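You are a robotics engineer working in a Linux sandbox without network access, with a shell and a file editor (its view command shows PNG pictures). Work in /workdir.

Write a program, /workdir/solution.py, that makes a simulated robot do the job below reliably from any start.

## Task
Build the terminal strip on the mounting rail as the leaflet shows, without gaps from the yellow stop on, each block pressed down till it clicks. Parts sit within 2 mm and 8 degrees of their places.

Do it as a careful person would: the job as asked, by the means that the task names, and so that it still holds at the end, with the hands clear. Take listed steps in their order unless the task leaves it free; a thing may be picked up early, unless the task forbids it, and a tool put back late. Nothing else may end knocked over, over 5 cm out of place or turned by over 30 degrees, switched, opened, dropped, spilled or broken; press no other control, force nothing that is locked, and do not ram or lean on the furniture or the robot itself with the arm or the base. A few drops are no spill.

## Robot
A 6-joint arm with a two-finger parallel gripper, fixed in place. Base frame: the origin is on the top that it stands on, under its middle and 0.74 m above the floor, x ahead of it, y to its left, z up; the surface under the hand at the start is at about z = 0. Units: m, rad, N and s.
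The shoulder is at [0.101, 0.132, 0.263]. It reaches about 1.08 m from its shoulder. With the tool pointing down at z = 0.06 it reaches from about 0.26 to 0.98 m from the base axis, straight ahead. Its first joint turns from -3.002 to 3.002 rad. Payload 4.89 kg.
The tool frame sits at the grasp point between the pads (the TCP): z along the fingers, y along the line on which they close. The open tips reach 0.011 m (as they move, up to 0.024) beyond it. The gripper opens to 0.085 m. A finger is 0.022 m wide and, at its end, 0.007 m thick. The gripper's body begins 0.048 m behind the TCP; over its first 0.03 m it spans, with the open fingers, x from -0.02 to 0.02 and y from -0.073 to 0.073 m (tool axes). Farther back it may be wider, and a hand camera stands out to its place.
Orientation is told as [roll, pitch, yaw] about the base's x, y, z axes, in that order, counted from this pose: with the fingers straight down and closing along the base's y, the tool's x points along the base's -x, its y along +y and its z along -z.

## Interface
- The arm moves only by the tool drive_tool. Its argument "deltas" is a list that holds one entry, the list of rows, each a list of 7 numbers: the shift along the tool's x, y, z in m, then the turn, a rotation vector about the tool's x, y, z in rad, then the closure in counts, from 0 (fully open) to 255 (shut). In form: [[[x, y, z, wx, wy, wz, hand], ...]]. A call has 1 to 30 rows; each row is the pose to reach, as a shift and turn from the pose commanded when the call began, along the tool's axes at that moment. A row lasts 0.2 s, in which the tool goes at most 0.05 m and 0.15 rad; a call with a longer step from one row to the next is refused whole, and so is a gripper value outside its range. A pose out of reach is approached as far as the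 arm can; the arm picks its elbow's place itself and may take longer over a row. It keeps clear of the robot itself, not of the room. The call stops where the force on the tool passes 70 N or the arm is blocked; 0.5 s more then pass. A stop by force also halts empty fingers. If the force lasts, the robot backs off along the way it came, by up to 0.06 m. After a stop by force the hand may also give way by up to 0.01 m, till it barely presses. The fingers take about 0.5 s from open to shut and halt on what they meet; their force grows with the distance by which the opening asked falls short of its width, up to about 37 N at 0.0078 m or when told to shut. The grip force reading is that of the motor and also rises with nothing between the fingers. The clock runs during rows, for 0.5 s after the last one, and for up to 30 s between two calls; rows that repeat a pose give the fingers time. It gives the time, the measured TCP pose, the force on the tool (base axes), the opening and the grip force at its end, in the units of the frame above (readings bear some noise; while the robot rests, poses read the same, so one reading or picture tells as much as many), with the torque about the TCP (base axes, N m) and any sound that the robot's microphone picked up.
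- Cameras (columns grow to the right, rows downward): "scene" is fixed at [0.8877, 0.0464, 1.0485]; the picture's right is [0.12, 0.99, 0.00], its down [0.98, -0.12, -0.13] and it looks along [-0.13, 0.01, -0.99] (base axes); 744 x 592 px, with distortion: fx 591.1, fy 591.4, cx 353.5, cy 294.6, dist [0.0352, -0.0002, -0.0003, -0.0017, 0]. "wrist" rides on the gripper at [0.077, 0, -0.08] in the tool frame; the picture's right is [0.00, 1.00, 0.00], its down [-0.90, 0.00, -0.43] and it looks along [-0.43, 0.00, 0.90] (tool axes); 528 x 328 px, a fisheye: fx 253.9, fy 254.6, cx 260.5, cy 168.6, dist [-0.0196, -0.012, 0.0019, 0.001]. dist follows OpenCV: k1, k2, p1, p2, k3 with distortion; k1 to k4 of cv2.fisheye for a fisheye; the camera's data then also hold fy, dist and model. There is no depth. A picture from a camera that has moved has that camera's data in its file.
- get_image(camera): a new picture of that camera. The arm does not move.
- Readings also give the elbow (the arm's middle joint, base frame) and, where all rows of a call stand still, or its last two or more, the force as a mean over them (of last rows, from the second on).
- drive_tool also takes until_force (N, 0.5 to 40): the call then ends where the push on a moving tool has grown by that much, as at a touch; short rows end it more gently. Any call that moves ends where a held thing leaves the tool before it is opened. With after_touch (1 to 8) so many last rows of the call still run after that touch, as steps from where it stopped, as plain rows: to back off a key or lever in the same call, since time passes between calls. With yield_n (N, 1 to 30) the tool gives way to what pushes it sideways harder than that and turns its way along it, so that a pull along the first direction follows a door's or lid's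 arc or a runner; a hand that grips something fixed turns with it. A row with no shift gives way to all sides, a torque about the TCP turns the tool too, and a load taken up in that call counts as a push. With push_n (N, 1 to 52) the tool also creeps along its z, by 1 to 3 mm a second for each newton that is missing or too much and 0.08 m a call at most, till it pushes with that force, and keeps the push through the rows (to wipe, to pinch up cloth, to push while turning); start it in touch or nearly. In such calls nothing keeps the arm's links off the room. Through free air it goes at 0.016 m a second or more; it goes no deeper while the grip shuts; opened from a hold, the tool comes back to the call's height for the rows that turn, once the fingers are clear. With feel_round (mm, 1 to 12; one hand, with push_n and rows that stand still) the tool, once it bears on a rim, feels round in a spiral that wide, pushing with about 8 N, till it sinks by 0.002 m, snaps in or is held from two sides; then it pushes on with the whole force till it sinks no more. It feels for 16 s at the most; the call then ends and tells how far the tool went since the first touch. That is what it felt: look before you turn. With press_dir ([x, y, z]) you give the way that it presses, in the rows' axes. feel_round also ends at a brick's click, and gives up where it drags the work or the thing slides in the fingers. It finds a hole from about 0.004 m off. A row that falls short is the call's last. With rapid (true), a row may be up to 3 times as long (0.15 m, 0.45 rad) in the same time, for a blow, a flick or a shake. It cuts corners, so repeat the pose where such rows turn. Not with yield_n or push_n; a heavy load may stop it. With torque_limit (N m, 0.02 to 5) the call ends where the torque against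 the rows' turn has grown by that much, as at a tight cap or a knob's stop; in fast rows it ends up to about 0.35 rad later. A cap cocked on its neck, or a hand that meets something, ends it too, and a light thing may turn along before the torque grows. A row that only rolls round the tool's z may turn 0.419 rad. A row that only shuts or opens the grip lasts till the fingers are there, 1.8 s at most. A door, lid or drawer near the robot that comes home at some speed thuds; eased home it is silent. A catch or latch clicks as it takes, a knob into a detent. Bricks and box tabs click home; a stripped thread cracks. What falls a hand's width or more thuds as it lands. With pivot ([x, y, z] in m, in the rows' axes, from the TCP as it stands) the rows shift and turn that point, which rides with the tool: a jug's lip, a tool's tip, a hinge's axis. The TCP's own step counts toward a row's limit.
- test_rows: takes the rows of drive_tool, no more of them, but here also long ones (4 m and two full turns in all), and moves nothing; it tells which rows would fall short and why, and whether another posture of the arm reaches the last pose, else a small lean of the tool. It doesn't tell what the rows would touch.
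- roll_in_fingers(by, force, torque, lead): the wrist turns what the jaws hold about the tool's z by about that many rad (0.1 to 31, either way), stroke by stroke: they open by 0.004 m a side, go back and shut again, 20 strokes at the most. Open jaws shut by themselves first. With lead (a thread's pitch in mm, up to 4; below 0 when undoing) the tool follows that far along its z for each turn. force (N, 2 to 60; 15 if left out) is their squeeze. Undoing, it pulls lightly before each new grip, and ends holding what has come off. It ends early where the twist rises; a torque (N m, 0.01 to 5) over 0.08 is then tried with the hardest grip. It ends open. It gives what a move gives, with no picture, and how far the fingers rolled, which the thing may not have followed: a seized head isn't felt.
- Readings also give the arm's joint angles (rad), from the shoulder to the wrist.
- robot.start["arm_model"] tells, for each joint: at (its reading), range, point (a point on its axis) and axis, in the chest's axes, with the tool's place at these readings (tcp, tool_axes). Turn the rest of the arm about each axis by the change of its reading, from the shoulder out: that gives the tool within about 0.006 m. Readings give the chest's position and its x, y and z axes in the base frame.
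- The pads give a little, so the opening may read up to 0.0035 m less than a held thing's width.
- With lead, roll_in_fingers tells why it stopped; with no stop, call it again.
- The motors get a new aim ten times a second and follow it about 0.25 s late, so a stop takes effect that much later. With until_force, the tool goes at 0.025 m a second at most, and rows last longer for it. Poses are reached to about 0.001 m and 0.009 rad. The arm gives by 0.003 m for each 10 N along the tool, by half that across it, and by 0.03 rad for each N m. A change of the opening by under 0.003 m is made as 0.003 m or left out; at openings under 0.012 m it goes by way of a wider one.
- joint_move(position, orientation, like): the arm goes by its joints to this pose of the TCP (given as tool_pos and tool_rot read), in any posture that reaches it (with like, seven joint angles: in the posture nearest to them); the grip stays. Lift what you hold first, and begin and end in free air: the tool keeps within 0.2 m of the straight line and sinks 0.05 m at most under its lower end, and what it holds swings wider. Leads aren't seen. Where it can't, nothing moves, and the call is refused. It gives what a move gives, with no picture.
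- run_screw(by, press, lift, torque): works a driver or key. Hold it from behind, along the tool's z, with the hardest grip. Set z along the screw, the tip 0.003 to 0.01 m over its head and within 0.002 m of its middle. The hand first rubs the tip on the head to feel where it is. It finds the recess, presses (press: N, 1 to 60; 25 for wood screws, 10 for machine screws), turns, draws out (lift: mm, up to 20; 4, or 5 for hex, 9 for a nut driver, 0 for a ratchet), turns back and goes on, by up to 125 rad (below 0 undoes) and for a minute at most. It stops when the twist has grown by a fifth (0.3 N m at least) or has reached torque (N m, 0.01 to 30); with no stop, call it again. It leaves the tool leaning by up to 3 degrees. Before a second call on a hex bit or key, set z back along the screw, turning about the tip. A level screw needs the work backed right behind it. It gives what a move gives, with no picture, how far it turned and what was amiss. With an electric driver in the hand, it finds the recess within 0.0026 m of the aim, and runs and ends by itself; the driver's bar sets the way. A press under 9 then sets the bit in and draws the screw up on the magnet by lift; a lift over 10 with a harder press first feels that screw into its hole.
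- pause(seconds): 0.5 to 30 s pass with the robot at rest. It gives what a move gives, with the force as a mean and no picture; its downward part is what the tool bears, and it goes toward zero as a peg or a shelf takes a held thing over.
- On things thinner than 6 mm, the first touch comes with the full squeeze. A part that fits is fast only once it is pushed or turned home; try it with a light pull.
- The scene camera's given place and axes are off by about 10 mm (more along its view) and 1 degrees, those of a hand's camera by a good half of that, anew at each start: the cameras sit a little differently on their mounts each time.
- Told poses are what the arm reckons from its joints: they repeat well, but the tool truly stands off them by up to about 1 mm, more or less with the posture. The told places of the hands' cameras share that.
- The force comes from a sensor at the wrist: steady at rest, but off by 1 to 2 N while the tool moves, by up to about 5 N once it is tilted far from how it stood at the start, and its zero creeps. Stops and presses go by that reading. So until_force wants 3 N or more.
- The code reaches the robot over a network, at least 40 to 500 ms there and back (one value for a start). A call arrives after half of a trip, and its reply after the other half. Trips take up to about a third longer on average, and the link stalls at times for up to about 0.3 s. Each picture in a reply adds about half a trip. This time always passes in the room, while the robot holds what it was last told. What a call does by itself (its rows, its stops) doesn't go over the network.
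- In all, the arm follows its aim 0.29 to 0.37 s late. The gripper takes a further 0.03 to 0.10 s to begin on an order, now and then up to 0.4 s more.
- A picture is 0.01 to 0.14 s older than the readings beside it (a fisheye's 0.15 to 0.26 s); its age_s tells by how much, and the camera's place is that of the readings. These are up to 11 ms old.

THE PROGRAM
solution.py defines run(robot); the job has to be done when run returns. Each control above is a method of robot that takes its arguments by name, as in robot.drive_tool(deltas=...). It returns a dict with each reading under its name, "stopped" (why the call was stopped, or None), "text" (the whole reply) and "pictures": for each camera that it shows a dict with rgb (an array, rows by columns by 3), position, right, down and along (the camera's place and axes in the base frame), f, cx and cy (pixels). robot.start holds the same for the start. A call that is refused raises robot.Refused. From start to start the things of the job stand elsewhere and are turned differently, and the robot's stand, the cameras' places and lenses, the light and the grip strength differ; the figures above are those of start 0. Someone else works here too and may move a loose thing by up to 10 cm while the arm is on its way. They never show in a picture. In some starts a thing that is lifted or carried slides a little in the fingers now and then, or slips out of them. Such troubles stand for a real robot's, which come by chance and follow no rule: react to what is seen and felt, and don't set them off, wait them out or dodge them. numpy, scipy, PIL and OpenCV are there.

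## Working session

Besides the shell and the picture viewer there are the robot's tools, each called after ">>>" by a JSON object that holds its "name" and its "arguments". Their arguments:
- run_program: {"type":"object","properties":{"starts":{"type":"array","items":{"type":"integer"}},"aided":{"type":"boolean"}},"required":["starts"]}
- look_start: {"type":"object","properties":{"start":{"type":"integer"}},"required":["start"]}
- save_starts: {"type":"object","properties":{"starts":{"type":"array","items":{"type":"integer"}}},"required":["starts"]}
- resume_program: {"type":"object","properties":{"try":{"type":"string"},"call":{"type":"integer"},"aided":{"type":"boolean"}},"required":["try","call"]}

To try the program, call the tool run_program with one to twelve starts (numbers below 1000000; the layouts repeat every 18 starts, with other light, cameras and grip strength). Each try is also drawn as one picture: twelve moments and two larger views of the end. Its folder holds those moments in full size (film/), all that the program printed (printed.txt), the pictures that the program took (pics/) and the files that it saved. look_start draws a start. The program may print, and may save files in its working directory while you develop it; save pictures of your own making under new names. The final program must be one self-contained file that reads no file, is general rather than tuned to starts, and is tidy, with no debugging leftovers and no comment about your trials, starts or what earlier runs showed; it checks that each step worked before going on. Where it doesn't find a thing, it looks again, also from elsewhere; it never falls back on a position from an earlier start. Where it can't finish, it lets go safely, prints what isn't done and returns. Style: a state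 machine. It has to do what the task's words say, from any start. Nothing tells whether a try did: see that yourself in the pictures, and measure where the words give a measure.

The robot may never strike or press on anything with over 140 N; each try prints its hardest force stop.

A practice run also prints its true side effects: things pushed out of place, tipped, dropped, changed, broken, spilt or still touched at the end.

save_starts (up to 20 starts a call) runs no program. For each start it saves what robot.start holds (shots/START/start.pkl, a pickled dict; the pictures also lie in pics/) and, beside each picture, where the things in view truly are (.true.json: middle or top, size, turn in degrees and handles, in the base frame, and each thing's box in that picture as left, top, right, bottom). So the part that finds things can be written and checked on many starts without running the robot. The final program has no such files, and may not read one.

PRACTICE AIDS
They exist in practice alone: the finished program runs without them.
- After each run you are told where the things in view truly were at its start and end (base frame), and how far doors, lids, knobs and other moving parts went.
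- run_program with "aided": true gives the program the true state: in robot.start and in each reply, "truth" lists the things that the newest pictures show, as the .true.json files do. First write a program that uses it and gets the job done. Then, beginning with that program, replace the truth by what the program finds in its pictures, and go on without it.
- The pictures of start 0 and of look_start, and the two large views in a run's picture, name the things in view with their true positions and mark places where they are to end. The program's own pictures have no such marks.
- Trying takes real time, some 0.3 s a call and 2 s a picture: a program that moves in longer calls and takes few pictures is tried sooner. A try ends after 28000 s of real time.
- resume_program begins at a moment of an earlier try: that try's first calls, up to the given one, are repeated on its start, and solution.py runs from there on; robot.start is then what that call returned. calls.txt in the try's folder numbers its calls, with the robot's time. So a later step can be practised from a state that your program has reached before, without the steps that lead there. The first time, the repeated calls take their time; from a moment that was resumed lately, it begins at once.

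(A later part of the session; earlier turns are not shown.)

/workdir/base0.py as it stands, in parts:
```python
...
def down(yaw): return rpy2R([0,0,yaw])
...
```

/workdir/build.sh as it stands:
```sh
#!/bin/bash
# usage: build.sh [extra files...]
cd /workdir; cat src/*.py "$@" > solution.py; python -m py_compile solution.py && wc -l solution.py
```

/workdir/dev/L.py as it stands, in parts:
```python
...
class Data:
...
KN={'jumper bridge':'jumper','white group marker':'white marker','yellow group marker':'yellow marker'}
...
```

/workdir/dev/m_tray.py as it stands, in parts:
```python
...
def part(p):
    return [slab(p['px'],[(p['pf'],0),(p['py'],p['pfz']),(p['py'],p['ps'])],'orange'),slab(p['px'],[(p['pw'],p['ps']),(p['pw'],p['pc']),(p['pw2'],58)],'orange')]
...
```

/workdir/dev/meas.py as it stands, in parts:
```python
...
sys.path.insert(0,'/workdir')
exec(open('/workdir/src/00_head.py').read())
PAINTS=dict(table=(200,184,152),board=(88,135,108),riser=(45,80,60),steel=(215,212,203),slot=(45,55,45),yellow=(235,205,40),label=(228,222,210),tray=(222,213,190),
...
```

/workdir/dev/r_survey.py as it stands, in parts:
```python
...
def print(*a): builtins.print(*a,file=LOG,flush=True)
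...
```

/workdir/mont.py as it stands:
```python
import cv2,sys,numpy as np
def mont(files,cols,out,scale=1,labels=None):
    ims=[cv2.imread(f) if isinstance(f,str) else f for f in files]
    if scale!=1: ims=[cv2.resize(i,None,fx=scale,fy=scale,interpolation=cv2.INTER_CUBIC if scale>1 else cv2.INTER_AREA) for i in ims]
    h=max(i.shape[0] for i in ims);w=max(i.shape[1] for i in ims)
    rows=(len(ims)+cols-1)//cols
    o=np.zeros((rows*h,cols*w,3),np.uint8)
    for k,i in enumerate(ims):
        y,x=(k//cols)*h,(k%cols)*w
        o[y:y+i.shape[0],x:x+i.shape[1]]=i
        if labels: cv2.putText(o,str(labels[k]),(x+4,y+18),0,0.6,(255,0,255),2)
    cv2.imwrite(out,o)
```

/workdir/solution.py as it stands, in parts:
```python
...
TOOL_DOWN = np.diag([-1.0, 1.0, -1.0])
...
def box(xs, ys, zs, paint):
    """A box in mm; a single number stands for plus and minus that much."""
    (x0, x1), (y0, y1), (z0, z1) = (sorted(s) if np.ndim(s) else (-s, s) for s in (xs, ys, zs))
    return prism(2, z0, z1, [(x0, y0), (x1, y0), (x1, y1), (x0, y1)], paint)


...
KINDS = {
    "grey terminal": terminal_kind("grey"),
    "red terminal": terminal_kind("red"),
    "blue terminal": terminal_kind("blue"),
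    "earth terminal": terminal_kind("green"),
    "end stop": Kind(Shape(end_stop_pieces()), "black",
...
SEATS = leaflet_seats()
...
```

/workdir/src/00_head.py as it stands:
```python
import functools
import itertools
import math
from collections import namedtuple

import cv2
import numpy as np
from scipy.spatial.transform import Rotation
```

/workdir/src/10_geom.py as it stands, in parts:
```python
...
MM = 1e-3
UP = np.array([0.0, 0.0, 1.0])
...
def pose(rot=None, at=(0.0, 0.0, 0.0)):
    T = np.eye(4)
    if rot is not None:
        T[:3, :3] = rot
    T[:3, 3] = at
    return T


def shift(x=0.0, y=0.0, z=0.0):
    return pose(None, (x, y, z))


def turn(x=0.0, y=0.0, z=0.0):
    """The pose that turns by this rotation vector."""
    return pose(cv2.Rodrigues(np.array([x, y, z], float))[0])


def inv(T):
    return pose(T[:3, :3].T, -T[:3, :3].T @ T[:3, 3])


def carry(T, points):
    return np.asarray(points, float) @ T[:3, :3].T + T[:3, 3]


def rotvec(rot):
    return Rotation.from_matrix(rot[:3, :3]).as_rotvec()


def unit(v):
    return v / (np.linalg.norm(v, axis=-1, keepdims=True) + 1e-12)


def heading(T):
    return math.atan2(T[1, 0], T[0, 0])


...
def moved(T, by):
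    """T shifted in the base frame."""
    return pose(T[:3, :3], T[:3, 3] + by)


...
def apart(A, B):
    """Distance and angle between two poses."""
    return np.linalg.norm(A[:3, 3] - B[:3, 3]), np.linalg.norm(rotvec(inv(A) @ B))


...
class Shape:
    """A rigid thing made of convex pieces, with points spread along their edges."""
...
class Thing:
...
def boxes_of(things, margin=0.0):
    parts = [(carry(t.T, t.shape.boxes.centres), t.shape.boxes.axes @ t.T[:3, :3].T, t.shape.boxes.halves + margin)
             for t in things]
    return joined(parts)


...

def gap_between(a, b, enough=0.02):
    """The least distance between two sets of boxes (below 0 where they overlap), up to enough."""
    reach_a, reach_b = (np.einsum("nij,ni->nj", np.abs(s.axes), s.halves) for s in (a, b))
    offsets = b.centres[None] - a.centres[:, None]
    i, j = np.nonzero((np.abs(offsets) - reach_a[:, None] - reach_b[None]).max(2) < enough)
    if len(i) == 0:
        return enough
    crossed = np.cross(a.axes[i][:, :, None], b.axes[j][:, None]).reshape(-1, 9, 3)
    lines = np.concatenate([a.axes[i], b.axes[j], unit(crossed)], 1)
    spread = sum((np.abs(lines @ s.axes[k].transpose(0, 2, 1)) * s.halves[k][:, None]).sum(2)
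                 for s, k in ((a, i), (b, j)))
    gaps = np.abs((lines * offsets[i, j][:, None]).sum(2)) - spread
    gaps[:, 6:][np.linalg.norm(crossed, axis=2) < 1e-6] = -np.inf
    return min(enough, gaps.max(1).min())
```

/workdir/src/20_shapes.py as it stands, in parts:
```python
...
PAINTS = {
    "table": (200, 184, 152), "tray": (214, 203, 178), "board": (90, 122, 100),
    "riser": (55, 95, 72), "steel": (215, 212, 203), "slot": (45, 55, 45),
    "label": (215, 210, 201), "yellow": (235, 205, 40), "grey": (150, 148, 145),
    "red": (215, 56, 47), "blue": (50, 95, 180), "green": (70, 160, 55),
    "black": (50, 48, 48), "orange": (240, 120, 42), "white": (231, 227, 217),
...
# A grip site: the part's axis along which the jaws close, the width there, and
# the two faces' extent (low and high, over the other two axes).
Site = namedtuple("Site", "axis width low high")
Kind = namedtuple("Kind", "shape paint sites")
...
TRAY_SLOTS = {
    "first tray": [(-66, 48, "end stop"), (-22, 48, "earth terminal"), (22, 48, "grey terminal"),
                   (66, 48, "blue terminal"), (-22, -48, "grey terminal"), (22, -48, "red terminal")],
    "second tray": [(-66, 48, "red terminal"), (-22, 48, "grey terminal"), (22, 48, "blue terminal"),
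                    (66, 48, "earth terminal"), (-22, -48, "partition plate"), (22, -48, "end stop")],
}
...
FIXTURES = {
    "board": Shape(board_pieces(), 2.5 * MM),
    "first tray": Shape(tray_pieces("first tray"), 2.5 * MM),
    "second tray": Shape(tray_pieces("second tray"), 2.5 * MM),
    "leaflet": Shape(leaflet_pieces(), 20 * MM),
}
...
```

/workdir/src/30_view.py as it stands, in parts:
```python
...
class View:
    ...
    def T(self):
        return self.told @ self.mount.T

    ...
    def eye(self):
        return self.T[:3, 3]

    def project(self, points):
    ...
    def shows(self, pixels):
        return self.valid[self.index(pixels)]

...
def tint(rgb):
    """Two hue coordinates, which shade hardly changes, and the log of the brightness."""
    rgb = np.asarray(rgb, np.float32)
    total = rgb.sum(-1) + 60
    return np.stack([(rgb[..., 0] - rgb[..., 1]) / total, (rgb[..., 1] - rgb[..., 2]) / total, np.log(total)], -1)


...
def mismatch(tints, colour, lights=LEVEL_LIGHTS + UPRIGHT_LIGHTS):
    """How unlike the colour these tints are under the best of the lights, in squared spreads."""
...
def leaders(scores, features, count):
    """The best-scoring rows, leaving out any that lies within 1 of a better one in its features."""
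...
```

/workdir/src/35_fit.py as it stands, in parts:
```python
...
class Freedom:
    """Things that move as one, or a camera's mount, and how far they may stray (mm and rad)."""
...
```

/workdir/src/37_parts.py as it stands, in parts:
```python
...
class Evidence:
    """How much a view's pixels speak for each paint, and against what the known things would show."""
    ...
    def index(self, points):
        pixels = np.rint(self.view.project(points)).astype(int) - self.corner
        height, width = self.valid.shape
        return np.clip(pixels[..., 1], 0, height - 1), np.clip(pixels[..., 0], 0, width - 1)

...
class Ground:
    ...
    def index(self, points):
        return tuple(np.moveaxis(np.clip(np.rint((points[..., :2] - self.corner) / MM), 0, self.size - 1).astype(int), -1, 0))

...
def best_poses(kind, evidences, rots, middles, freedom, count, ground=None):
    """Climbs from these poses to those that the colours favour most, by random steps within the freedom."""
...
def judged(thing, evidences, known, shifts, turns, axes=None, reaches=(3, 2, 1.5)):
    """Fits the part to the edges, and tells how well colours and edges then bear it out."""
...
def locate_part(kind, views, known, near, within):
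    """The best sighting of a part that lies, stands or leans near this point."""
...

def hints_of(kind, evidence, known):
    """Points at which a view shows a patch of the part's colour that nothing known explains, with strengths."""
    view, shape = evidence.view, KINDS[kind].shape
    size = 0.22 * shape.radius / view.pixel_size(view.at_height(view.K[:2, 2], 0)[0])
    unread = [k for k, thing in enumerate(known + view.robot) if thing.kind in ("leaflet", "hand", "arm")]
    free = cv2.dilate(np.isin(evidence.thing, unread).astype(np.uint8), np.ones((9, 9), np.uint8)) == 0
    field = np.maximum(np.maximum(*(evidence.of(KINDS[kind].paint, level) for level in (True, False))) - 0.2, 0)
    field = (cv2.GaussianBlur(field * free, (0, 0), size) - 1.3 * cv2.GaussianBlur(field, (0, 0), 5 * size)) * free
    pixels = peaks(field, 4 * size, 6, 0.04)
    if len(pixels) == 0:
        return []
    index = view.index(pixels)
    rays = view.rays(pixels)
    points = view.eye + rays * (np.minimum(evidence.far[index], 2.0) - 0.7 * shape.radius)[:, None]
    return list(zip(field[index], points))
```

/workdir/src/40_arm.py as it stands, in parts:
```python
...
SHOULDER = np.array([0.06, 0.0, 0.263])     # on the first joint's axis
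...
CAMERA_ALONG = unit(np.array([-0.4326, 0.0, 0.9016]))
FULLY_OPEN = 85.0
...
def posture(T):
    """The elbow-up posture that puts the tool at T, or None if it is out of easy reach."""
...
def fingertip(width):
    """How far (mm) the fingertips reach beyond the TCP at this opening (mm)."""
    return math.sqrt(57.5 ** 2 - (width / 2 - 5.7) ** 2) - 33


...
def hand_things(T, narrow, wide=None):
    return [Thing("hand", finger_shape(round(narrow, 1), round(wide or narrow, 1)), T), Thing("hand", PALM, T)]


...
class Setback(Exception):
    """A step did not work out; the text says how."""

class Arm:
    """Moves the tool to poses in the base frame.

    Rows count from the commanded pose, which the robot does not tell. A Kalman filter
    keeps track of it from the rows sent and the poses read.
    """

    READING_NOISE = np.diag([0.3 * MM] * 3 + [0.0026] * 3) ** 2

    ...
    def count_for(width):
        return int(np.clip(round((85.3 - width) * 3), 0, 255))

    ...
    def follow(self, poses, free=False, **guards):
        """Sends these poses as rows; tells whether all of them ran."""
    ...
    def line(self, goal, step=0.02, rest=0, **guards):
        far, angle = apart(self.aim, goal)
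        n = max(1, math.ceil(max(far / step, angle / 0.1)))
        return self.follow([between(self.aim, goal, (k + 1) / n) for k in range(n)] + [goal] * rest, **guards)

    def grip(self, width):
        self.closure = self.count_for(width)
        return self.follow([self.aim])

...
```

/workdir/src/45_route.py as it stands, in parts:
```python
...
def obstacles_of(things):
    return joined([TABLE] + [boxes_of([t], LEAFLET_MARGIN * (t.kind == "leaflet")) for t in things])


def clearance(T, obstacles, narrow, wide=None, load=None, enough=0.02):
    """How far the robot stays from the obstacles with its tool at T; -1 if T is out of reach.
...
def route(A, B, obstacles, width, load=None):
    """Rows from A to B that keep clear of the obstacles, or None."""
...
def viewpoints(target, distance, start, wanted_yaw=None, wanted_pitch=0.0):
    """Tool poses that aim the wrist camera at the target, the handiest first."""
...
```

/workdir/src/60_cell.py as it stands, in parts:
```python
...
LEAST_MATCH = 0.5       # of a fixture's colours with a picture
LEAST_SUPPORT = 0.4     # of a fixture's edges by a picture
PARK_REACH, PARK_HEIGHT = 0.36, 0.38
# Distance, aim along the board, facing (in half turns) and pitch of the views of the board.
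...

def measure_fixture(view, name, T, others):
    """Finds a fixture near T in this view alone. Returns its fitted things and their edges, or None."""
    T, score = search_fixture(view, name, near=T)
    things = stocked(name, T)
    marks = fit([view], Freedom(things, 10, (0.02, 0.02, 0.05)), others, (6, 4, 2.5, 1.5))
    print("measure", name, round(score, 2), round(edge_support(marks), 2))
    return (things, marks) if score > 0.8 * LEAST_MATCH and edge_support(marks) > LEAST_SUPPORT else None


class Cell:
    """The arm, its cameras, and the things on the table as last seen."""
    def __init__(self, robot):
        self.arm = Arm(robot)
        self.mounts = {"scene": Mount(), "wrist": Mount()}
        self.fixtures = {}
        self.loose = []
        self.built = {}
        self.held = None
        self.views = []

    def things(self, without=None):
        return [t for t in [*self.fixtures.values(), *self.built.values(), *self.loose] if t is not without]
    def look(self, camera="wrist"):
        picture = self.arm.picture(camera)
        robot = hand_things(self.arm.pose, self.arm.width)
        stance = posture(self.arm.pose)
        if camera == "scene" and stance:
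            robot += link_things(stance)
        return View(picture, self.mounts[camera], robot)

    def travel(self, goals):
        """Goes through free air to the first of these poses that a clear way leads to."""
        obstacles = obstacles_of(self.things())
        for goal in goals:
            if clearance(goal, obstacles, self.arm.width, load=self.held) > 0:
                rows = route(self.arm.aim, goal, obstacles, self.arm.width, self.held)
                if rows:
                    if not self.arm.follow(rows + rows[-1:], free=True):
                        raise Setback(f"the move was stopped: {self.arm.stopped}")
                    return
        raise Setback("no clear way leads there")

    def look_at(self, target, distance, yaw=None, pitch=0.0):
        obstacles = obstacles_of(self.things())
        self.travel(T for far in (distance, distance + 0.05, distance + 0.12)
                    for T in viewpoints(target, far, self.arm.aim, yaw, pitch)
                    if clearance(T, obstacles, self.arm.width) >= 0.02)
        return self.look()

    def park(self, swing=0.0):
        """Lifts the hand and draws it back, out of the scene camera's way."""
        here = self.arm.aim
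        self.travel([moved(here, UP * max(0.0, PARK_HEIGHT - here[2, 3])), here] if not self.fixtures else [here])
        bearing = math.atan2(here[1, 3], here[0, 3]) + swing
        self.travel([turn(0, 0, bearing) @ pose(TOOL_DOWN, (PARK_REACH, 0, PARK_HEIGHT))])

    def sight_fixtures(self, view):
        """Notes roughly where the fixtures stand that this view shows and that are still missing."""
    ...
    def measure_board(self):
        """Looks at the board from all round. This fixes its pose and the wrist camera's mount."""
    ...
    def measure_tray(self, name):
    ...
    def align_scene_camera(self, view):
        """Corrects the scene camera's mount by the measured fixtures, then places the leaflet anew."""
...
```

```bash
cd /workdir; python - <<'EOF'
p='/workdir/src/10_geom.py'; s=open(p).read()
a=s.index("def gap_between(")
s=s[:a]+'''def gaps_between(a, b, shifts, enough=0.02):
    """The least distance between two sets of boxes (below 0 where they overlap) for each shift of the first."""
    reach_a, reach_b = (np.einsum("nij,ni->nj", np.abs(s.axes), s.halves) for s in (a, b))
    offsets = b.centres[None] - a.centres[:, None]
    astray = np.abs(offsets - (shifts.max(0) + shifts.min(0)) / 2) - np.ptp(shifts, axis=0) / 2
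    i, j = np.nonzero((astray - reach_a[:, None] - reach_b[None]).max(2) < enough)
    if len(i) == 0:
        return np.full(len(shifts), enough)
    crossed = np.cross(a.axes[i][:, :, None], b.axes[j][:, None]).reshape(-1, 9, 3)
    lines = np.concatenate([a.axes[i], b.axes[j], unit(crossed)], 1)
    spread = sum((np.abs(lines @ s.axes[k].transpose(0, 2, 1)) * s.halves[k][:, None]).sum(2)
                 for s, k in ((a, i), (b, j)))
    spread[:, 6:][np.linalg.norm(crossed, axis=2) < 1e-6] = np.inf
    gaps = np.abs(lines @ offsets[i, j][..., None] - lines @ shifts.T) - spread[..., None]
    return np.minimum(enough, gaps.max(1).min(0))


def gap_between(a, b, enough=0.02):
    return gaps_between(a, b, np.zeros((1, 3)), enough)[0]

'''
open(p,'w').write(s)
EOF
cat > src/50_grips.py <<'EOF'
# ------------------------------------------------------------ choosing a grip

PAD_HALF_WIDTH, PAD_LENGTH = 11, 37.5
DEPTHS = (2.5, 4, 5.5, 7, 8.5, 10, 11.5, 13, 15, 18, 22)
SIDESTEPS = (0, 2, -2, 4, -4, 5.5, -5.5, 7, -7, 9, -9, 12, -12)
STEEPEST = math.radians(62)     # the tool's lean from the upright
LEAST_GAP, GOOD_GAP = 0.8 * MM, 2.5 * MM
RELEASE_PLAY = 7                # mm by which the jaws open to let go
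CARRY_HEIGHT = 0.095            # of the lowest point of hand and load

# Grips that differ only in where the pads sit: the tool's axes and the TCPs, in the part's frame.
Family = namedtuple("Family", "width rot tcps costs")
Plan = namedtuple("Plan", "thing hold width opening target cost")


@functools.lru_cache(maxsize=None)
def families_of(kind):
    """Every way to grip the part. Pads that cover much of it, close to its axis, cost least."""
    own = KINDS[kind].shape.boxes
    families = []
    for site, angle in itertools.product(KINDS[kind].sites, np.radians(np.arange(0, 360, 15))):
        y = np.eye(3)[site.axis]
        plane = np.delete(np.eye(3), site.axis, 0)
        z = np.array([math.sin(angle), math.cos(angle)]) @ plane
        x = np.cross(y, z)
        cells = np.meshgrid(*(np.arange(low + 0.25, high, 0.5) for low, high in zip(site.low, site.high)))
        face = np.stack(cells, -1).reshape(-1, 2) @ plane
        centre = y * (own.centres[:, 2].max() * 0 + (site.width / 2 if site.axis == 2 else 0))
        tips, sides = np.array(list(itertools.product(DEPTHS, SIDESTEPS))).T
        tips, sides = tips + (face @ z).min(), sides + (face @ x).mean()
        covered = (np.abs(face @ x - sides[:, None]) < PAD_HALF_WIDTH) & (face @ z < tips[:, None])
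        areas = 0.25 * covered.sum(1)
        off_axis = np.linalg.norm(covered @ face[:, :2], axis=1) / (covered.sum(1) + 1)
        tcps = (np.outer(tips - fingertip(site.width), z) + np.outer(sides, x) + centre) * MM
        costs = 16 / np.sqrt(areas + 1) + 0.1 * off_axis + 0.01 * np.abs(sides - (face @ x).mean())
        for sign in (1, -1):
            rot = np.c_[sign * x, sign * y, z]
            hand = boxes_of(hand_things(pose(rot), site.width + 2.4, site.width + 12))
            good = (areas > 12) & (gaps_between(hand, own, tcps, 2 * MM) > 1.1 * MM)
            if good.any():
                families.append(Family(site.width, rot, tcps[good], costs[good]))
    return families


def lean_of(rot):
    return math.acos(np.clip(-rot[2, 2], -1, 1))


def raised(T, narrow, load=None):
    """T lifted till the hand and its load are at the height for carrying."""
    things = hand_things(T, narrow) + ([Thing(load.kind, load.shape, T @ load.T)] if load else [])
    lowest = min(carry(t.T, t.shape.corners)[:, 2].min() for t in things)
    return moved(T, UP * max(0.03, CARRY_HEIGHT - lowest))


def access_costs(family, T, obstacles, play):
    """What it costs each grip of the family to come straight down on the part at T; inf where it cannot."""
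    rot, tcps = T[:3, :3] @ family.rot, carry(T, family.tcps)
    middle = pose(rot, tcps.mean(0))
    if lean_of(rot) > STEEPEST or not posture(middle) or not posture(moved(middle, 0.08 * UP)):
        return np.full(len(tcps), np.inf)
    hand = boxes_of(hand_things(pose(rot), family.width, family.width + play))
    gaps = gaps_between(hand, obstacles, tcps, GOOD_GAP)
    for height in (0.01, 0.025, 0.05):
        rows = gaps > LEAST_GAP
        if rows.any():
            gaps[rows] = np.minimum(gaps[rows], gaps_between(hand, obstacles, tcps[rows] + height * UP, GOOD_GAP))
    return np.where(gaps > LEAST_GAP, 1.6 * lean_of(rot) + 0.8 * (1 - gaps / GOOD_GAP), np.inf)


def reachable(T, obstacles, narrow, wide, load):
    """Whether the whole arm has room at T and above it, and a way to move straight between the two."""
    above = raised(T, narrow, load)
    return all(clearance(P, obstacles, narrow, wide, enough=2 * MM) > 0.5 * MM for P in (T, above)) \
        and abs(posture(T).angles[3] - posture(above).angles[3]) < 1


def plan_move(thing, targets, others):
    """The cheapest grip that takes the part from where it is to one of the (pose, cost) targets, or None."""
    obstacles = obstacles_of(others)
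    options = []
    for family in families_of(thing.kind):
        for play, extra in ((12, 0.0), (7, 0.3)):
            taking = family.costs + extra + access_costs(family, thing.T, obstacles, play)
            if not np.isfinite(taking).any():
                continue
            for target, cost in targets:
                total = cost + taking + 1.5 * placing_costs(family, target, obstacles)
                options.append((total.min(), family, total.argmin(), play, target))
    for cost, family, k, play, target in sorted(options, key=lambda o: o[0]):
        if not np.isfinite(cost):
            break
        hold = inv(pose(family.rot, family.tcps[k]))
        load = Thing(thing.kind, thing.shape, hold)
        if reachable(thing.T @ inv(hold), obstacles, family.width, family.width + play, load) \
                and reachable(target @ inv(hold), obstacles, family.width, family.width + RELEASE_PLAY, load):
            return Plan(thing, hold, family.width, family.width + play, target, cost)
    return None
EOF
python - <<'EOF'
p='/workdir/src/50_grips.py'; s=open(p).read()
s=s.replace("centre = y * (own.centres[:, 2].max() * 0 + (site.width / 2 if site.axis == 2 else 0))","centre = y * (site.width / 2 if site.axis == 2 else 0)")
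a=s.index("    for family in families_of(thing.kind):\n        for play"); b=s.index("    for cost, family, k, play")
s=s[:a]+'''    for family in families_of(thing.kind):
        taking = np.array([family.costs + extra + access_costs(family, thing.T, obstacles, play) for play, extra in PLAYS])
        if np.isfinite(taking).any():
            for target, cost in targets:
                total = cost + taking + 1.5 * access_costs(family, target, obstacles, RELEASE_PLAY)
                p, k = np.unravel_index(total.argmin(), total.shape)
                options.append((total[p, k], family, k, PLAYS[p][0], target))
'''+s[b:]
s=s.replace("RELEASE_PLAY = 7 ","PLAYS = ((12, 0.0), (7, 0.3))   # mm by which the jaws open wider than the part, and the cost\nRELEASE_PLAY = 7 ")
open(p,'w').write(s)
EOF
cat > dev/t_plan.py <<'EOF'
from L import *
def desc(p,T):
    if p is None: return 'NONE'
    g=inv(p.hold); return f"w{p.width} o{p.opening} tcp {g[:3,3]*1e3} lean {np.degrees(lean_of((T@g)[:3,:3])):.0f}/{np.degrees(lean_of((p.target@g)[:3,:3])):.0f} cost {p.cost:.1f}"
for s in map(int,sys.argv[1:]):
    D=Data(f'../runs/013_start{s}/survey.pkl'); th=D.things(); loose=list(D.blocks)
    for k,t in enumerate(D.small[:4]):
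        loose.append(locate_part(KN[t['name']],D.views[12+2*k:14+2*k],th,np.array(t['centre']),0.02).thing)
    built=[]; B=D.fix['board'].T
    for i,seat in enumerate(SEATS):
        t0=time.time(); S=B@seat.T; tg=[(S,0),(S@turn(0,0,np.pi),0)]
        c=[t for t in loose if t.kind==seat.kind]
        ps=[plan_move(t,tg,list(D.fix.values())+built+[o for o in loose if o is not t]) for t in c]
        ok=[p for p in ps if p]; p=min(ok,key=lambda p:p.cost) if ok else None; t=p.thing if p else c[0]
        if s==0 or p is None or p.cost>3.2 or i>11: print(s,i,seat.kind,desc(p,t.T),'up',t.T[2,:3],'r %.2f'%np.linalg.norm(t.T[:2,3]),'%.1fs'%(time.time()-t0))
        loose.remove(t); built.append(Thing(t.kind,t.shape,S))
EOF
cd dev; python t_plan.py 0 1 9 12 13 16 17
```

```text
0 0 end stop w9.8 o21.8 tcp [ 0.   -0.   50.24] lean 0/0 cost 0.8 up [-0. -0.  1.] r 0.94 0.3s
0 1 grey terminal w56 o68 tcp [ 0.1   0.   31.25] lean 0/0 cost 1.0 up [-0. -0.  1.] r 0.86 0.5s
0 2 grey terminal w56 o68 tcp [ 7.1   0.   31.25] lean 0/0 cost 1.3 up [-0. -0.  1.] r 0.53 0.3s
0 3 grey terminal w56 o68 tcp [ 7.1   0.   31.25] lean 0/0 cost 1.3 up [-0. -0.  1.] r 0.60 0.1s
0 4 earth terminal w56 o68 tcp [ 7.1   0.   31.25] lean 0/0 cost 1.3 up [-0. -0.  1.] r 0.94 0.3s
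0 5 partition plate w3.8 o15.8 tcp [ 0.   -0.   76.62] lean 0/0 cost 1.5 up [-0. -0.  1.] r 0.90 0.2s
0 6 red terminal w56 o68 tcp [ 7.1   0.   31.25] lean 0/0 cost 1.3 up [-0. -0.  1.] r 0.82 0.4s
0 7 red terminal w56 o68 tcp [ 7.1   0.   31.25] lean 0/0 cost 1.3 up [-0. -0.  1.] r 0.62 0.1s
0 8 blue terminal w56 o68 tcp [ 7.1   0.   31.25] lean 0/0 cost 1.3 up [-0. -0.  1.] r 0.90 0.3s
0 9 blue terminal w56 o68 tcp [ 7.1   0.   31.25] lean 0/0 cost 1.3 up [-0. -0.  1.] r 0.56 0.1s
0 10 earth terminal w56 o68 tcp [ 7.1   0.   31.25] lean 0/0 cost 1.3 up [-0. -0.  1.] r 0.51 0.1s
0 11 end stop w50 o62 tcp [-8.9   0.   25.91] lean 0/0 cost 1.9 up [-0. -0.  1.] r 0.50 0.1s
0 12 jumper w7.8 o19.8 tcp [-1.9   0.   40.92] lean 0/0 cost 1.2 up [-0.  0.  1.] r 0.48 0.3s
0 13 jumper w7.8 o19.8 tcp [ 0.1   0.   40.92] lean 0/0 cost 1.0 up [-0. -0.  1.] r 0.79 0.1s
0 14 white marker w38 o50 tcp [23.64  0.   32.11] lean 46/45 cost 7.4 up [ 0.98  0.22 -0.  ] r 0.64 0.1s
0 15 yellow marker w38 o50 tcp [ 3.5   0.   34.27] lean 15/15 cost 2.4 up [ 0. -0.  1.] r 0.98 0.1s
1 12 jumper w7.8 o19.8 tcp [-1.9   0.   40.92] lean 0/0 cost 1.2 up [-0.  0.  1.] r 0.49 0.1s
1 13 jumper NONE up [ 1. -0.  0.] r 1.01 0.0s
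1 14 white marker w9 o21 tcp [ 0.   -0.   46.44] lean 0/0 cost 1.3 up [0. 0. 1.] r 0.79 0.1s
1 15 yellow marker NONE up [ 1.  0. -0.] r 0.56 0.1s
9 12 jumper w7.8 o19.8 tcp [-1.9   0.   40.92] lean 0/0 cost 1.2 up [ 0. -0.  1.] r 0.94 0.2s
9 13 jumper w7.8 o19.8 tcp [ 0.1   0.   40.92] lean 0/0 cost 1.0 up [-0.  0.  1.] r 0.69 0.1s
9 14 white marker w9 o21 tcp [ 0.   -3.08 48.15] lean 15/15 cost 2.7 up [ 0. -0.  1.] r 1.01 0.0s
9 15 yellow marker NONE up [ 1. -0. -0.] r 0.74 0.1s
12 12 jumper w7.8 o19.8 tcp [-6.59  0.   43.54] lean 30/30 cost 3.5 up [-0.  0.  1.] r 1.06 0.1s
12 13 jumper NONE up [ 0.  1. -0.] r 0.62 0.1s
12 14 white marker w9 o21 tcp [ 0.   -0.   46.44] lean 0/0 cost 1.3 up [-0. -0.  1.] r 0.73 0.1s
12 15 yellow marker NONE up [ 1. -0. -0.] r 0.62 0.1s
13 12 jumper w7.8 o19.8 tcp [-1.9   0.   40.92] lean 0/0 cost 1.2 up [-0.  0.  1.] r 0.92 0.1s
13 13 jumper w7.8 o14.8 tcp [18.3   0.   42.49] lean 15/15 cost 4.3 up [-0.  0.  1.] r 0.62 0.1s
13 14 white marker w38 o50 tcp [21.51  0.   29.99] lean 45/45 cost 5.9 up [ 1.  0. -0.] r 0.96 0.0s
13 15 yellow marker w9 o21 tcp [ 0.   -0.   46.44] lean 0/0 cost 1.3 up [-0.  0.  1.] r 0.66 0.1s
16 12 jumper w7.8 o19.8 tcp [-1.9   0.   40.92] lean 0/0 cost 1.2 up [0. 0. 1.] r 0.61 0.2s
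16 13 jumper w7.8 o19.8 tcp [-3.8   0.   43.22] lean 15/15 cost 2.3 up [ 0. -0.  1.] r 0.99 0.0s
16 14 white marker NONE up [1. 0. 0.] r 0.72 0.1s
16 15 yellow marker w9 o21 tcp [ 0.   -0.   46.44] lean 0/0 cost 1.3 up [ 0. -0.  1.] r 0.39 0.1s
17 10 earth terminal w56 o68 tcp [-15.75   0.    33.19] lean 30/30 cost 4.0 up [-0.  0.  1.] r 1.04 0.0s
17 12 jumper w7.8 o19.8 tcp [-1.9   0.   40.92] lean 0/0 cost 1.2 up [ 0. -0.  1.] r 0.65 0.2s
17 13 jumper NONE up [ 1.  0. -0.] r 0.50 0.1s
17 14 white marker w9 o21 tcp [ 0.   -0.   46.44] lean 0/0 cost 1.3 up [-0. -0.  1.] r 0.68 0.1s
17 15 yellow marker w9 o21 tcp [ 0.   -0.   46.44] lean 0/0 cost 1.3 up [ 0. -0.  1.] r 0.59 0.1s
```

```bash
cd /workdir; python - <<'EOF'
p='/workdir/src/20_shapes.py'; s=open(p).read()
s=s.replace('''# the two faces' extent (low and high, over the other two axes).
''','''# the two faces' extent (low and high, over the other two axes). The first is the handiest.
''')
open(p,'w').write(s)
p='/workdir/src/50_grips.py'; s=open(p).read()
s=s.replace("+ 0.01 * np.abs(sides - (face @ x).mean())","+ 0.01 * np.abs(sides - (face @ x).mean())\n        costs += 0 if site is KINDS[kind].sites[0] else 1")
s+='''

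def seat_targets(T):
    """A part fits its seat either way round."""
    return [(T, 0.0), (T @ turn(0, 0, math.pi), 0.0)]


def table_targets(kind, up, spots):
    """Poses that rest the part on these spots of the table, with this direction of its own pointing up."""
    shape = KINDS[kind].shape
    right = pose(Rotation.align_vectors([UP], [up])[0].as_matrix()) @ shift(*-shape.middle)
    rest = shift(z=-carry(right, shape.corners)[:, 2].min()) @ right
    return [(shift(*spot) @ turn(0, 0, yaw) @ rest, 0.3 * k)
            for k, spot in enumerate(spots) for yaw in np.radians(np.arange(0, 360, 45))]


def plan_setting_down(thing, spots, others):
    """A move that stands the part on a free spot, or failing that lays it where it can be stood up from."""
    upright = table_targets(thing.kind, UP, spots)
    plan = plan_move(thing, upright, others)
    if plan and plan.cost < AWKWARD:
        return plan
    ups = [np.array(up, float) for up in ((1, 0, 0), (-1, 0, 0), (0, 1, 0), (0, -1, 0))]
    targets = []
    for up in sorted(ups, key=lambda up: -up @ thing.T[2, :3])[:1 if abs(thing.T[2, 2]) < 0.7 else 4]:
        for T, _ in table_targets(thing.kind, up, spots[:1]):
            onward = plan_move(Thing(thing.kind, thing.shape, T), upright[:8], others)
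            if onward and (plan is None or onward.cost < plan.cost - 1):
                targets.append((T, onward.cost))
    return plan_move(thing, targets, others) or plan
'''
s=s.replace("CARRY_HEIGHT = ","AWKWARD = 8.5                   # a plan that costs more is taken only if nothing else is left\nCARRY_HEIGHT = ")
open(p,'w').write(s)

p='/workdir/src/37_parts.py'; s=open(p).read()
s=s.replace('''def hints_of(''','''def relocate_part(thing, view, known):
    """The best sighting of a part close to where it was, and resting as it did."""
    evidences = [Evidence(view, known, thing.middle, thing.shape.radius + 0.025)]
    freedom = Freedom([], (2, 2, 0.01), (0.001, 0.001, 0.06))
    poses = best_poses(thing.kind, evidences, thing.T[None, :3, :3], thing.middle[None], freedom, 1)
    return max((judged(Thing(thing.kind, thing.shape, T), evidences, known, (3, 3, 0.05), (0.001, 0.001, 0.1))
                for T in [thing.T] + poses), key=lambda s: s.score)


def locate_held(load, view, tool, known):
    """The best sighting of the part in the hand, which may have slid or turned between the pads."""
    thing, axes = Thing(load.kind, load.shape, tool @ load.T), tool[:3, :3]
    evidences = [Evidence(view, known, thing.middle, thing.shape.radius + 0.03)]
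    slides = [tool @ shift(x, 0, z + 0.015) @ turn(0, angle, 0) @ shift(z=-0.015) @ load.T for x, z, angle in
              itertools.product((0, -0.006, 0.006), (0, -0.005, 0.005, 0.01), (0, -0.25, 0.25, -0.6, 0.6))]
    poses = best_poses(thing.kind, evidences, np.array(slides)[:, :3, :3], np.array([carry(T, thing.shape.middle) for T in slides]),
                       Freedom([], (2.5, 0.01, 2.5), (0.001, 0.12, 0.001), axes), 2)
    sightings = [judged(Thing(thing.kind, thing.shape, T), evidences, known, (2, 0.1, 2), (0.004, 0.1, 0.004), axes)
                 for T in [thing.T] + poses]
    return max(sightings, key=lambda s: s.score * (1.05 if s is sightings[0] else 1))


def hints_of(''')
open(p,'w').write(s)

p='/workdir/src/60_cell.py'; s=open(p).read()
a=s.index("    def travel("); b=s.index("    def look_at(")
s=s[:a]+'''    def travel(self, goals, opening=None):
        """Goes through free air to the first of these poses that a clear way leads to."""
        obstacles, width = obstacles_of(self.things()), max(self.arm.width, opening or 0)
        for goal in goals:
            if clearance(goal, obstacles, width, load=self.held) > 0:
                rows = route(self.arm.aim, goal, obstacles, width, self.held)
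                if rows:
                    if opening:
                        self.arm.closure = self.arm.count_for(opening)
                    if not self.arm.follow(rows + rows[-1:], free=True):
                        raise Setback(f"the move was stopped: {self.arm.stopped}")
                    return
        raise Setback("no clear way leads there")

'''+s[b:]
s=s.replace('''        self.travel(T for far in (distance, distance + 0.05, distance + 0.12)
                    for T in viewpoints(target, far, self.arm.aim, yaw, pitch)
                    if clearance(T, obstacles, self.arm.width) >= 0.02)
''','''        self.travel((T for far in (distance, distance + 0.05, distance + 0.12)
                     for T in viewpoints(target, far, self.arm.aim, yaw, pitch)
                     if clearance(T, obstacles, FULLY_OPEN) >= 0.02), FULLY_OPEN)
''')
s=s.replace("        self.views = []\n","        self.views = []\n        self.overview = None\n")
s+='''
    def missing(self):
        """The kinds of the parts whose places are not known."""
        have = [t.kind for t in [*self.built.values(), *self.loose, self.held] if t]
        return list((Counter(seat.kind for seat in SEATS) - Counter(have)).elements())

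    def in_work_area(self, point):
        return -0.01 < point[2] < 0.13 and np.linalg.norm(point - SHOULDER) < 1.25 and any(
            np.linalg.norm(point - self.fixtures[name].middle) < 0.4 for name in ("board", *TRAY_SLOTS))

    def examine(self, point, kinds):
        """Looks at a point from two sides, and notes the part of these kinds that lies there."""
        first = self.look_at(point, 0.17)
        known = self.things()
        glimpse = max((locate_part(kind, [first], known, point, 0.025) for kind in kinds), key=lambda s: s.score)
        print("glimpse", glimpse.thing.kind, glimpse.thing.middle, glimpse[1:])
        if glimpse.fill < 0.6 * LEAST_FILL or glimpse.support < 0.6 * LEAST_SUPPORT:
            return False
        point, before = glimpse.thing.middle, unit(first.eye - glimpse.thing.middle)
        obstacles = obstacles_of(known)
        self.travel(sorted((T for T in viewpoints(point, 0.17, self.arm.aim)
                            if clearance(T, obstacles, FULLY_OPEN) >= 0.02),
                           key=lambda T: max(0.82, -before @ T[:3, :3] @ CAMERA_ALONG)))
        views = [first, self.look()]
        seen = max((locate_part(kind, views, known, point, 0.02) for kind in kinds), key=lambda s: s.score)
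        print("examined", seen.thing.kind, seen.thing.middle, seen.thing.T[2, :3], seen[1:])
        if convincing(seen):
            self.loose.append(seen.thing)
        return convincing(seen)

    def search(self, views):
        """Examines the spots at which these views hint at missing parts."""
        evidences = [Evidence(view, self.things()) for view in views]
        hints = [(strength, kind, point) for kind in set(self.missing()) for evidence in evidences
                 for strength, point in hints_of(kind, evidence, self.things()) if self.in_work_area(point)]
        tried = []
        for strength, kind, point in sorted(hints, key=lambda hint: -hint[0]):
            paint = KINDS[kind].paint
            alike = {k for k in self.missing() if KINDS[k].paint == paint}
            done = [p for colour, p in tried if colour == paint]
            known = [t.middle for t in self.loose if KINDS[t.kind].paint == paint]
            if kind in alike and len(done) < 6 and all(np.linalg.norm(point - p) > 0.018 for p in done + known):
                print("hint", kind, strength, point)
                tried.append((paint, point))
                try:
                    self.examine(point, alike)
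                except Unreachable:
                    continue

    def free_spots(self):
        """Bare spots of the table, with room round them and in easy reach; the best first."""
        board = self.fixtures["board"].T
        spots = carry(board, [(x, y, 0) for x in np.arange(-0.4, 0.41, 0.02) for y in np.arange(-0.3, 0.21, 0.02)])
        spots[:, 2] = 0
        post = boxes_of([Thing("post", Shape([box(1, 1, (0, 60), "table")]), np.eye(4))])
        room = gaps_between(post, boxes_of(self.things()), spots, 0.13)
        ring = [(r * math.cos(a), r * math.sin(a), 0) for r in (0.02, 0.045) for a in np.arange(8) * math.pi / 4]
        pixels = self.overview.project(spots[:, None] + ring)
        bare = mismatch(tint(cv2.blur(self.overview.rgb, (3, 3))[self.overview.index(pixels)]), PAINTS["table"]) < 9
        reach = np.linalg.norm(spots[:, :2] - SHOULDER[:2], axis=1)
        scores = (room + 0.5 * (bare & self.overview.shows(pixels)).mean(1) - 0.7 * np.maximum(0, np.abs(reach - 0.6) - 0.08)
                  - 0.1 * np.linalg.norm(spots - board[:3, 3], axis=1) - (room < 0.04))
        return spots[leaders(scores, spots / 0.1, 2)]
'''
s=s.replace('raise Setback("no clear way leads there")','raise Unreachable("no clear way leads there")')
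s=s.replace('''LEAST_SUPPORT = 0.4     # of a fixture's edges by a picture
''','''LEAST_SUPPORT = 0.42    # of a thing's edges by a picture
LEAST_FILL = 0.3        # of a part's outline with its colour
''')
s=s.replace('''def measure_fixture(''','''def convincing(sighting):
    return sighting.fill > LEAST_FILL and sighting.support > LEAST_SUPPORT


def measure_fixture(''',1)
open(p,'w').write(s)
p='/workdir/src/40_arm.py'; s=open(p).read()
s=s.replace('''class Arm:''','''class Unreachable(Setback):
    """The arm has no way to a pose."""


class Arm:''')
open(p,'w').write(s)
p='/workdir/src/00_head.py'; s=open(p).read()
s=s.replace("import namedtuple","import Counter, namedtuple")
open(p,'w').write(s)
EOF
cat > src/70_job.py <<'EOF'
# ---------------------------------------------------------- the state machine

GUARD = 7.0             # N; a push that ends an approach
HARDEST_PUSH = 36.0     # N, for clicking a part in
SIDE_GAP = 4 * MM       # a block comes down this far from its neighbour
MOST_SETBACKS = 12      # in a row, with no part added to the strip


class Job:
    """Each state is a method that does one step, checks it, and returns the next state."""

    def __init__(self, robot):
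        self.cell = Cell(robot)
        self.arm = self.cell.arm
        self.seat = None        # the seat that the part in work is for; None if it is only set down
        self.part = None
        self.plan = None
        self.setbacks = 0
        self.searches = 0

    def run(self):
        state = self.sight
        while state:
            print("STATE", state.__name__)
            try:
                state = state()
            except Setback as setback:
                print(f"Setback in {state.__name__}: {setback}")
                self.setbacks += 1
                state = self.recover if self.setbacks <= MOST_SETBACKS else self.give_up

    def seat_pose(self, index):
        return self.cell.fixtures["board"].T @ SEATS[index].T

    def next_seat(self):
        return min(set(range(len(SEATS))) - set(self.cell.built), default=None)

    # Finding things

    def sight(self):
        cell = self.cell
        for swing in (0.0, 0.9, -1.8):
            cell.park(swing)
            cell.overview = cell.look("scene")
            cell.sight_fixtures(cell.overview)
            if len(cell.fixtures) == len(FIXTURES):
                return self.measure
        raise Setback("the board, a tray or the leaflet is not to be seen")

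    def measure(self):
        cell = self.cell
        cell.measure_board()
        for name in TRAY_SLOTS:
            cell.measure_tray(name)
        cell.align_scene_camera(cell.overview)
        cell.search([cell.overview])
        return self.search if cell.missing() else self.choose

    def search(self):
        cell = self.cell
        cell.park((0.0, 0.7, -0.7)[self.searches % 3])
        self.searches += 1
        cell.overview = cell.look("scene")
        cell.search([cell.overview])
        if cell.missing():
            raise Setback("cannot find " + ", ".join(cell.missing()))
        return self.choose

    # Deciding what to move

    def plan_for(self, part):
        """The plan that brings this part to the seat in work, or nearer to it."""
        others = self.cell.things(without=part)
        direct = None if self.seat is None else plan_move(part, seat_targets(self.seat_pose(self.seat)), others)
        if direct and direct.cost < AWKWARD:
            return direct
        aside = plan_setting_down(part, self.cell.free_spots(), others)
        return aside._replace(cost=aside.cost + AWKWARD) if aside else direct

    def in_the_way(self):
        """Loose parts that lie where the strip is still to grow."""
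        to_come = [Thing(seat.kind, KINDS[seat.kind].shape, self.seat_pose(k))
                   for k, seat in enumerate(SEATS) if k not in self.cell.built]
        return [t for t in self.cell.loose if gap_between(boxes_of([t]), boxes_of(to_come)) < 0.015]

    def choose(self):
        if self.next_seat() is None:
            return self.finish
        if self.cell.missing():
            return self.search
        blocking = self.in_the_way()
        self.seat = None if blocking else self.next_seat()
        parts = blocking or [t for t in self.cell.loose if t.kind == SEATS[self.seat].kind]
        plans = [plan for plan in map(self.plan_for, parts) if plan]
        if not plans:
            raise Setback(f"there is no way to take the {parts[0].kind}")
        self.plan = min(plans, key=lambda plan: plan.cost)
        return self.inspect

    def inspect(self):
        """A last look at the part from close by, since it may have been moved."""
        cell, part = self.cell, self.plan.thing
        tool = part.T @ inv(self.plan.hold)
        view = cell.look_at(part.middle, 0.17, heading(tool @ pose(TOOL_DOWN)))
        seen = relocate_part(part, view, cell.things(without=part))
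        print("inspect", part.kind, (seen.thing.middle - part.middle) / MM, apart(seen.thing.T, part.T)[1], seen[1:])
        if not convincing(seen) or np.linalg.norm(seen.thing.middle - part.middle) > 4 * MM:
            cell.loose.remove(part)
            cell.search([view])
            return self.choose
        part.T = seen.thing.T
        self.plan = self.plan_for(part)
        if not self.plan:
            raise Setback(f"there is no way to take the {part.kind}")
        return self.pick

    # Moving it

    def holds(self):
        return -4 < self.arm.width - self.plan.width < 2.5 and self.arm.width > 1

    def pick(self):
        cell, arm, plan = self.cell, self.arm, self.plan
        part, load = plan.thing, Thing(plan.thing.kind, plan.thing.shape, plan.hold)
        tool = part.T @ inv(plan.hold)
        above = raised(tool, plan.width, load)
        print("plan", part.kind, plan.width, inv(plan.hold)[:3, 3] / MM, lean_of(tool[:3, :3]), lean_of((plan.target @ inv(plan.hold))[:3, :3]), plan.cost)
        cell.travel([raised(tool, plan.opening)], plan.opening)
        if not arm.line(tool, step=0.005, rest=1, until_force=GUARD):
            raise Setback(f"the hand met something on its way down to the {part.kind}")
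        grasped = arm.pose
        arm.grip(0)
        print("gripped", arm.width, arm.force)
        cell.loose.remove(part)
        if not self.holds():
            raise Setback(f"the jaws did not close on the {part.kind}")
        hold = inv(grasped) @ part.T
        hold[1, 3] = plan.hold[1, 3]
        cell.held = Thing(part.kind, part.shape, pose(plan.hold[:3, :3], hold[:3, 3]))
        if not (arm.line(moved(tool, 0.02 * UP), step=0.007) and arm.line(above) and self.holds()):
            raise Setback(f"the {part.kind} slipped out")
        return self.carry

    def bound_for_seat(self):
        return self.seat is not None and np.linalg.norm(self.plan.target[:3, 3] - self.seat_pose(self.seat)[:3, 3]) < MM

    def carry(self):
        """Brings the part over its place, and looks how it sits in the hand."""
        cell, arm, held = self.cell, self.arm, self.cell.held
        cell.travel([raised(self.plan.target @ inv(held.T), self.plan.width, held)])
        if not self.holds():
            raise Setback(f"the {held.kind} slipped out")
        seen = locate_held(held, cell.look(), arm.pose, cell.things())
        now = inv(arm.pose) @ seen.thing.T
        print("held", held.kind, (carry(now, held.shape.middle) - held.middle) / MM, rotvec(now @ inv(held.T)), seen[1:])
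        slid = np.linalg.norm(carry(now, held.shape.middle) - held.middle) > 1.5 * MM or apart(now, held.T)[1] > 0.05
        if convincing(seen) and slid:
            held.T = now
        return self.insert if self.bound_for_seat() else self.set_down

    def push(self):
        """The force with which the held part bears down."""
        return (self.arm.force - self.arm.idle_force)[2]

    def insert(self):
        cell, arm, held = self.cell, self.arm, self.cell.held
        tool = self.plan.target @ inv(held.T)
        along = cell.fixtures["board"].T[:3, 0]
        if SEATS[self.seat].hosts:
            way = [moved(tool, 0.018 * UP)]
        else:
            way = [moved(tool, 0.05 * UP + SIDE_GAP * along), moved(tool, 0.01 * UP + SIDE_GAP * along),
                   moved(tool, 0.01 * UP + 0.4 * MM * along)]
            tool = moved(tool, 0.3 * MM * along)
        for T in way + [moved(tool, 2.5 * MM * UP)]:
            if not arm.line(T, step=0.005, until_force=GUARD):
                raise Setback(f"the {held.kind} met something on its way down")
        for depth in (3, 6, 8, 10, 12):
            pressed = arm.line(moved(tool, -depth * MM * UP), step=0.003)
            print("push", depth, arm.force - arm.idle_force, (arm.pose[:3, 3] - tool[:3, 3]) / MM, arm.clicked)
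            if arm.clicked or not pressed or self.push() > HARDEST_PUSH:
                break
        clicked = arm.clicked
        arm.line(tool, step=0.004)
        print("eased", (arm.force - arm.idle_force) @ cell.fixtures["board"].T[:3, :3], (arm.pose[:3, 3] - tool[:3, 3]) / MM @ cell.fixtures["board"].T[:3, :3])
        if not clicked:
            raise Setback(f"the {held.kind} did not click")
        cell.built[self.seat] = Thing(held.kind, held.shape, self.plan.target)
        self.setbacks = 0
        return self.release

    def set_down(self):
        cell, arm, held = self.cell, self.arm, self.cell.held
        tool = self.plan.target @ inv(held.T)
        if not arm.line(moved(tool, 3 * MM * UP), step=0.005, until_force=GUARD):
            raise Setback(f"the {held.kind} met something on its way down")
        for height in (1, 0, -1, -2, -3):
            arm.line(moved(tool, height * MM * UP), rest=1)
            print("down", height, arm.force - arm.idle_force, (arm.pose[:3, 3] - tool[:3, 3]) / MM)
            if self.push() > 1.2:
                break
        cell.loose.append(Thing(held.kind, held.shape, self.plan.target))
        return self.release

    def release(self):
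        arm = self.arm
        arm.grip(self.plan.width + RELEASE_PLAY)
        self.cell.held = None
        if not arm.line(moved(arm.aim, 0.02 * UP), step=0.007) or not arm.line(raised(arm.aim, arm.width)):
            raise Setback("the hand was stopped while it drew back")
        return self.choose

    # Setbacks and ends

    def recover(self):
        cell, arm = self.cell, self.arm
        if cell.held and not self.holds():
            cell.held = None
        if not cell.held and arm.closure == 255:
            arm.grip(max(arm.width, self.plan.width) + RELEASE_PLAY)
        arm.line(raised(arm.aim, arm.width, cell.held), step=0.01, free=True)
        return self.carry if cell.held else self.choose

    def give_up(self):
        print("Not done")

    def finish(self):
        self.cell.park()
        print("The terminal strip is built.")


def run(robot):
    Job(robot).run()
EOF
cat > dev/r_dev.py <<'EOF'

import pickle, time, builtins
np.set_printoptions(suppress=True,precision=2,linewidth=200,legacy='1.25')
LOG=open('log.txt','w'); N=[0,0]
def _f(x):
    if isinstance(x,(float,np.floating)): return '%.3g'%x
    if isinstance(x,tuple): return ' '.join(map(_f,x))
    if isinstance(x,np.ndarray) and np.abs(x).max()<1.3: return np.array2string(x,precision=3)
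    return str(x)
def print(*a):
    builtins.print('#%d'%N[0],*map(_f,a),file=LOG,flush=True)
    if str(a[0]).startswith(('Setback','Not done','The terminal')): builtins.print('#%d'%N[0],*a)
_run=run
def run(robot):
    log=[]; box={}; last={}
    STD=('clock','tool_pos','tool_rot','contact_force','wrist_torque','gripper_width','grasp_force','joint angles','elbow','mean force','chest position','chest axes',"joints allow a turn about the tool's z of")
    def watch(r):
        for t in r.get('truth',[]):
            key=[k for k in last if k[0]==t['name'] and np.linalg.norm(np.array(k[1])-t['centre'])<0.0025]
            if not key and N[1]>1: print('   TRUTH',t['name'],t['centre'],t['yaw'],t['tilt'])
            last[t['name'],tuple(t['centre'])]=1
    def gi(camera):
        r=robot.get_image(camera=camera); N[0]+=1; N[1]+=1; c=box['job'].cell; watch(r)
        pic=dict(r['pictures'][camera]); pic['rgb']=cv2.imencode('.png',np.ascontiguousarray(pic['rgb']))[1]
        log.append(dict(call=N[0],camera=camera,picture=pic,truth=r.get('truth'),pose=c.arm.pose,width=c.arm.width,mount=c.mounts[camera].T,
            things=[(t.kind,t.T) for t in c.things()],held=c.held and (c.held.kind,c.held.T)))
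        return r
    def dt(**k):
        r=robot.drive_tool(**k); N[0]+=1
        extra=[x for x in r['text'].split('\n') if x.split(':')[0] not in STD]
        if extra or r['stopped']: print('   reply',r['clock'],r['stopped'],extra,'F',r['contact_force'],'w',r['gripper_width'])
        return r
    class R:
        start=robot.start; get_image=staticmethod(gi); drive_tool=staticmethod(dt)
    box['job']=job=Job(R)
    try: job.run()
    finally:
        pickle.dump(log,open('views.pkl','wb')); print('cpu',time.process_time())
        pickle.dump(job.cell.fixtures['board'].T if 'board' in job.cell.fixtures else None,open('board.pkl','wb'))
EOF
./build.sh dev/r_dev.py
```

```text
1831 solution.py
```

>>> {"name": "run_program", "arguments": {"starts": [0], "aided": true}}

```text
start 0: the program ran to its end; ended at 320 s after 168 calls; force stops 0; side effects: none; picture: runs/015_start0/film.png
truly, at the start (base frame, m): jumper bridge middle [0.441, -0.195, 0.014], turned 70.0 degrees; white group marker middle [0.646, -0.019, 0.009], turned 57.0 degrees; jumper bridge middle [0.767, 0.192, 0.014], turned -69.0 degrees; yellow group marker middle [0.885, 0.421, 0.015], turned -147.0 degrees; end stop middle [0.482, -0.122, 0.03], turned 57.0 degrees; grey terminal middle [0.531, -0.049, 0.033], turned 57.0 degrees; grey terminal middle [0.587, -0.138, 0.033], turned 57.0 degrees; grey terminal middle [0.796, 0.316, 0.033], turned 45.0 degrees; earth terminal middle [0.507, -0.085, 0.033], turned 57.0 degrees; partition plate middle [0.863, 0.247, 0.037], turned 45.0 degrees; red terminal middle [0.611, -0.102, 0.033], turned 57.0 degrees; red terminal middle [0.765, 0.285, 0.033], turned 45.0 degrees; blue terminal middle [0.555, -0.012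, 0.033], turned 57.0 degrees; blue terminal middle [0.827, 0.347, 0.033], turned 45.0 degrees; earth terminal middle [0.859, 0.377, 0.033], turned 45.0 degrees; end stop middle [0.895, 0.278, 0.03], turned 45.0 degrees
truly, at the end (base frame, m): jumper bridge middle [0.441, -0.195, 0.014], turned 70.0 degrees; white group marker middle [0.646, -0.019, 0.009], turned 57.0 degrees; jumper bridge middle [0.767, 0.192, 0.014], turned -69.0 degrees; yellow group marker middle [0.885, 0.421, 0.015], turned -147.0 degrees; end stop middle [0.638, 0.058, 0.044], turned 45.0 degrees; grey terminal middle [0.531, -0.049, 0.033], turned 57.0 degrees; grey terminal middle [0.587, -0.138, 0.033], turned 57.0 degrees; grey terminal middle [0.796, 0.316, 0.033], turned 45.0 degrees; earth terminal middle [0.507, -0.085, 0.033], turned 57.0 degrees; partition plate middle [0.863, 0.247, 0.037], turned 45.0 degrees; red terminal middle [0.611, -0.102, 0.033], turned 57.0 degrees; red terminal middle [0.765, 0.285, 0.033], turned 45.0 degrees; blue terminal middle [0.555, -0.012, 0.033], turned 57.0 degrees; blue terminal middle [0.827, 0.347, 0.033], turned 45.0 degrees; earth terminal middle [0.859, 0.377, 0.033], turned 45.0 degrees; end stop middle [0.895, 0.278, 0.03], turned 45.0 degrees
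#56 Setback in insert: the end stop met something on its way down
#63 Setback in insert: the end stop met something on its way down
#70 Setback in insert: the end stop met something on its way down
#96 Setback in search: cannot find grey terminal
#102 Setback in search: cannot find grey terminal
#108 Setback in search: cannot find grey terminal
#114 Setback in search: cannot find grey terminal
#120 Setback in search: cannot find grey terminal
#126 Setback in search: cannot find grey terminal
#132 Setback in search: cannot find grey terminal
#138 Setback in search: cannot find grey terminal
#144 Setback in search: cannot find grey terminal
#150 Setback in search: cannot find grey terminal
#156 Setback in search: cannot find grey terminal
#162 Setback in search: cannot find grey terminal
#168 Setback in search: cannot find grey terminal
#168 Not done
```

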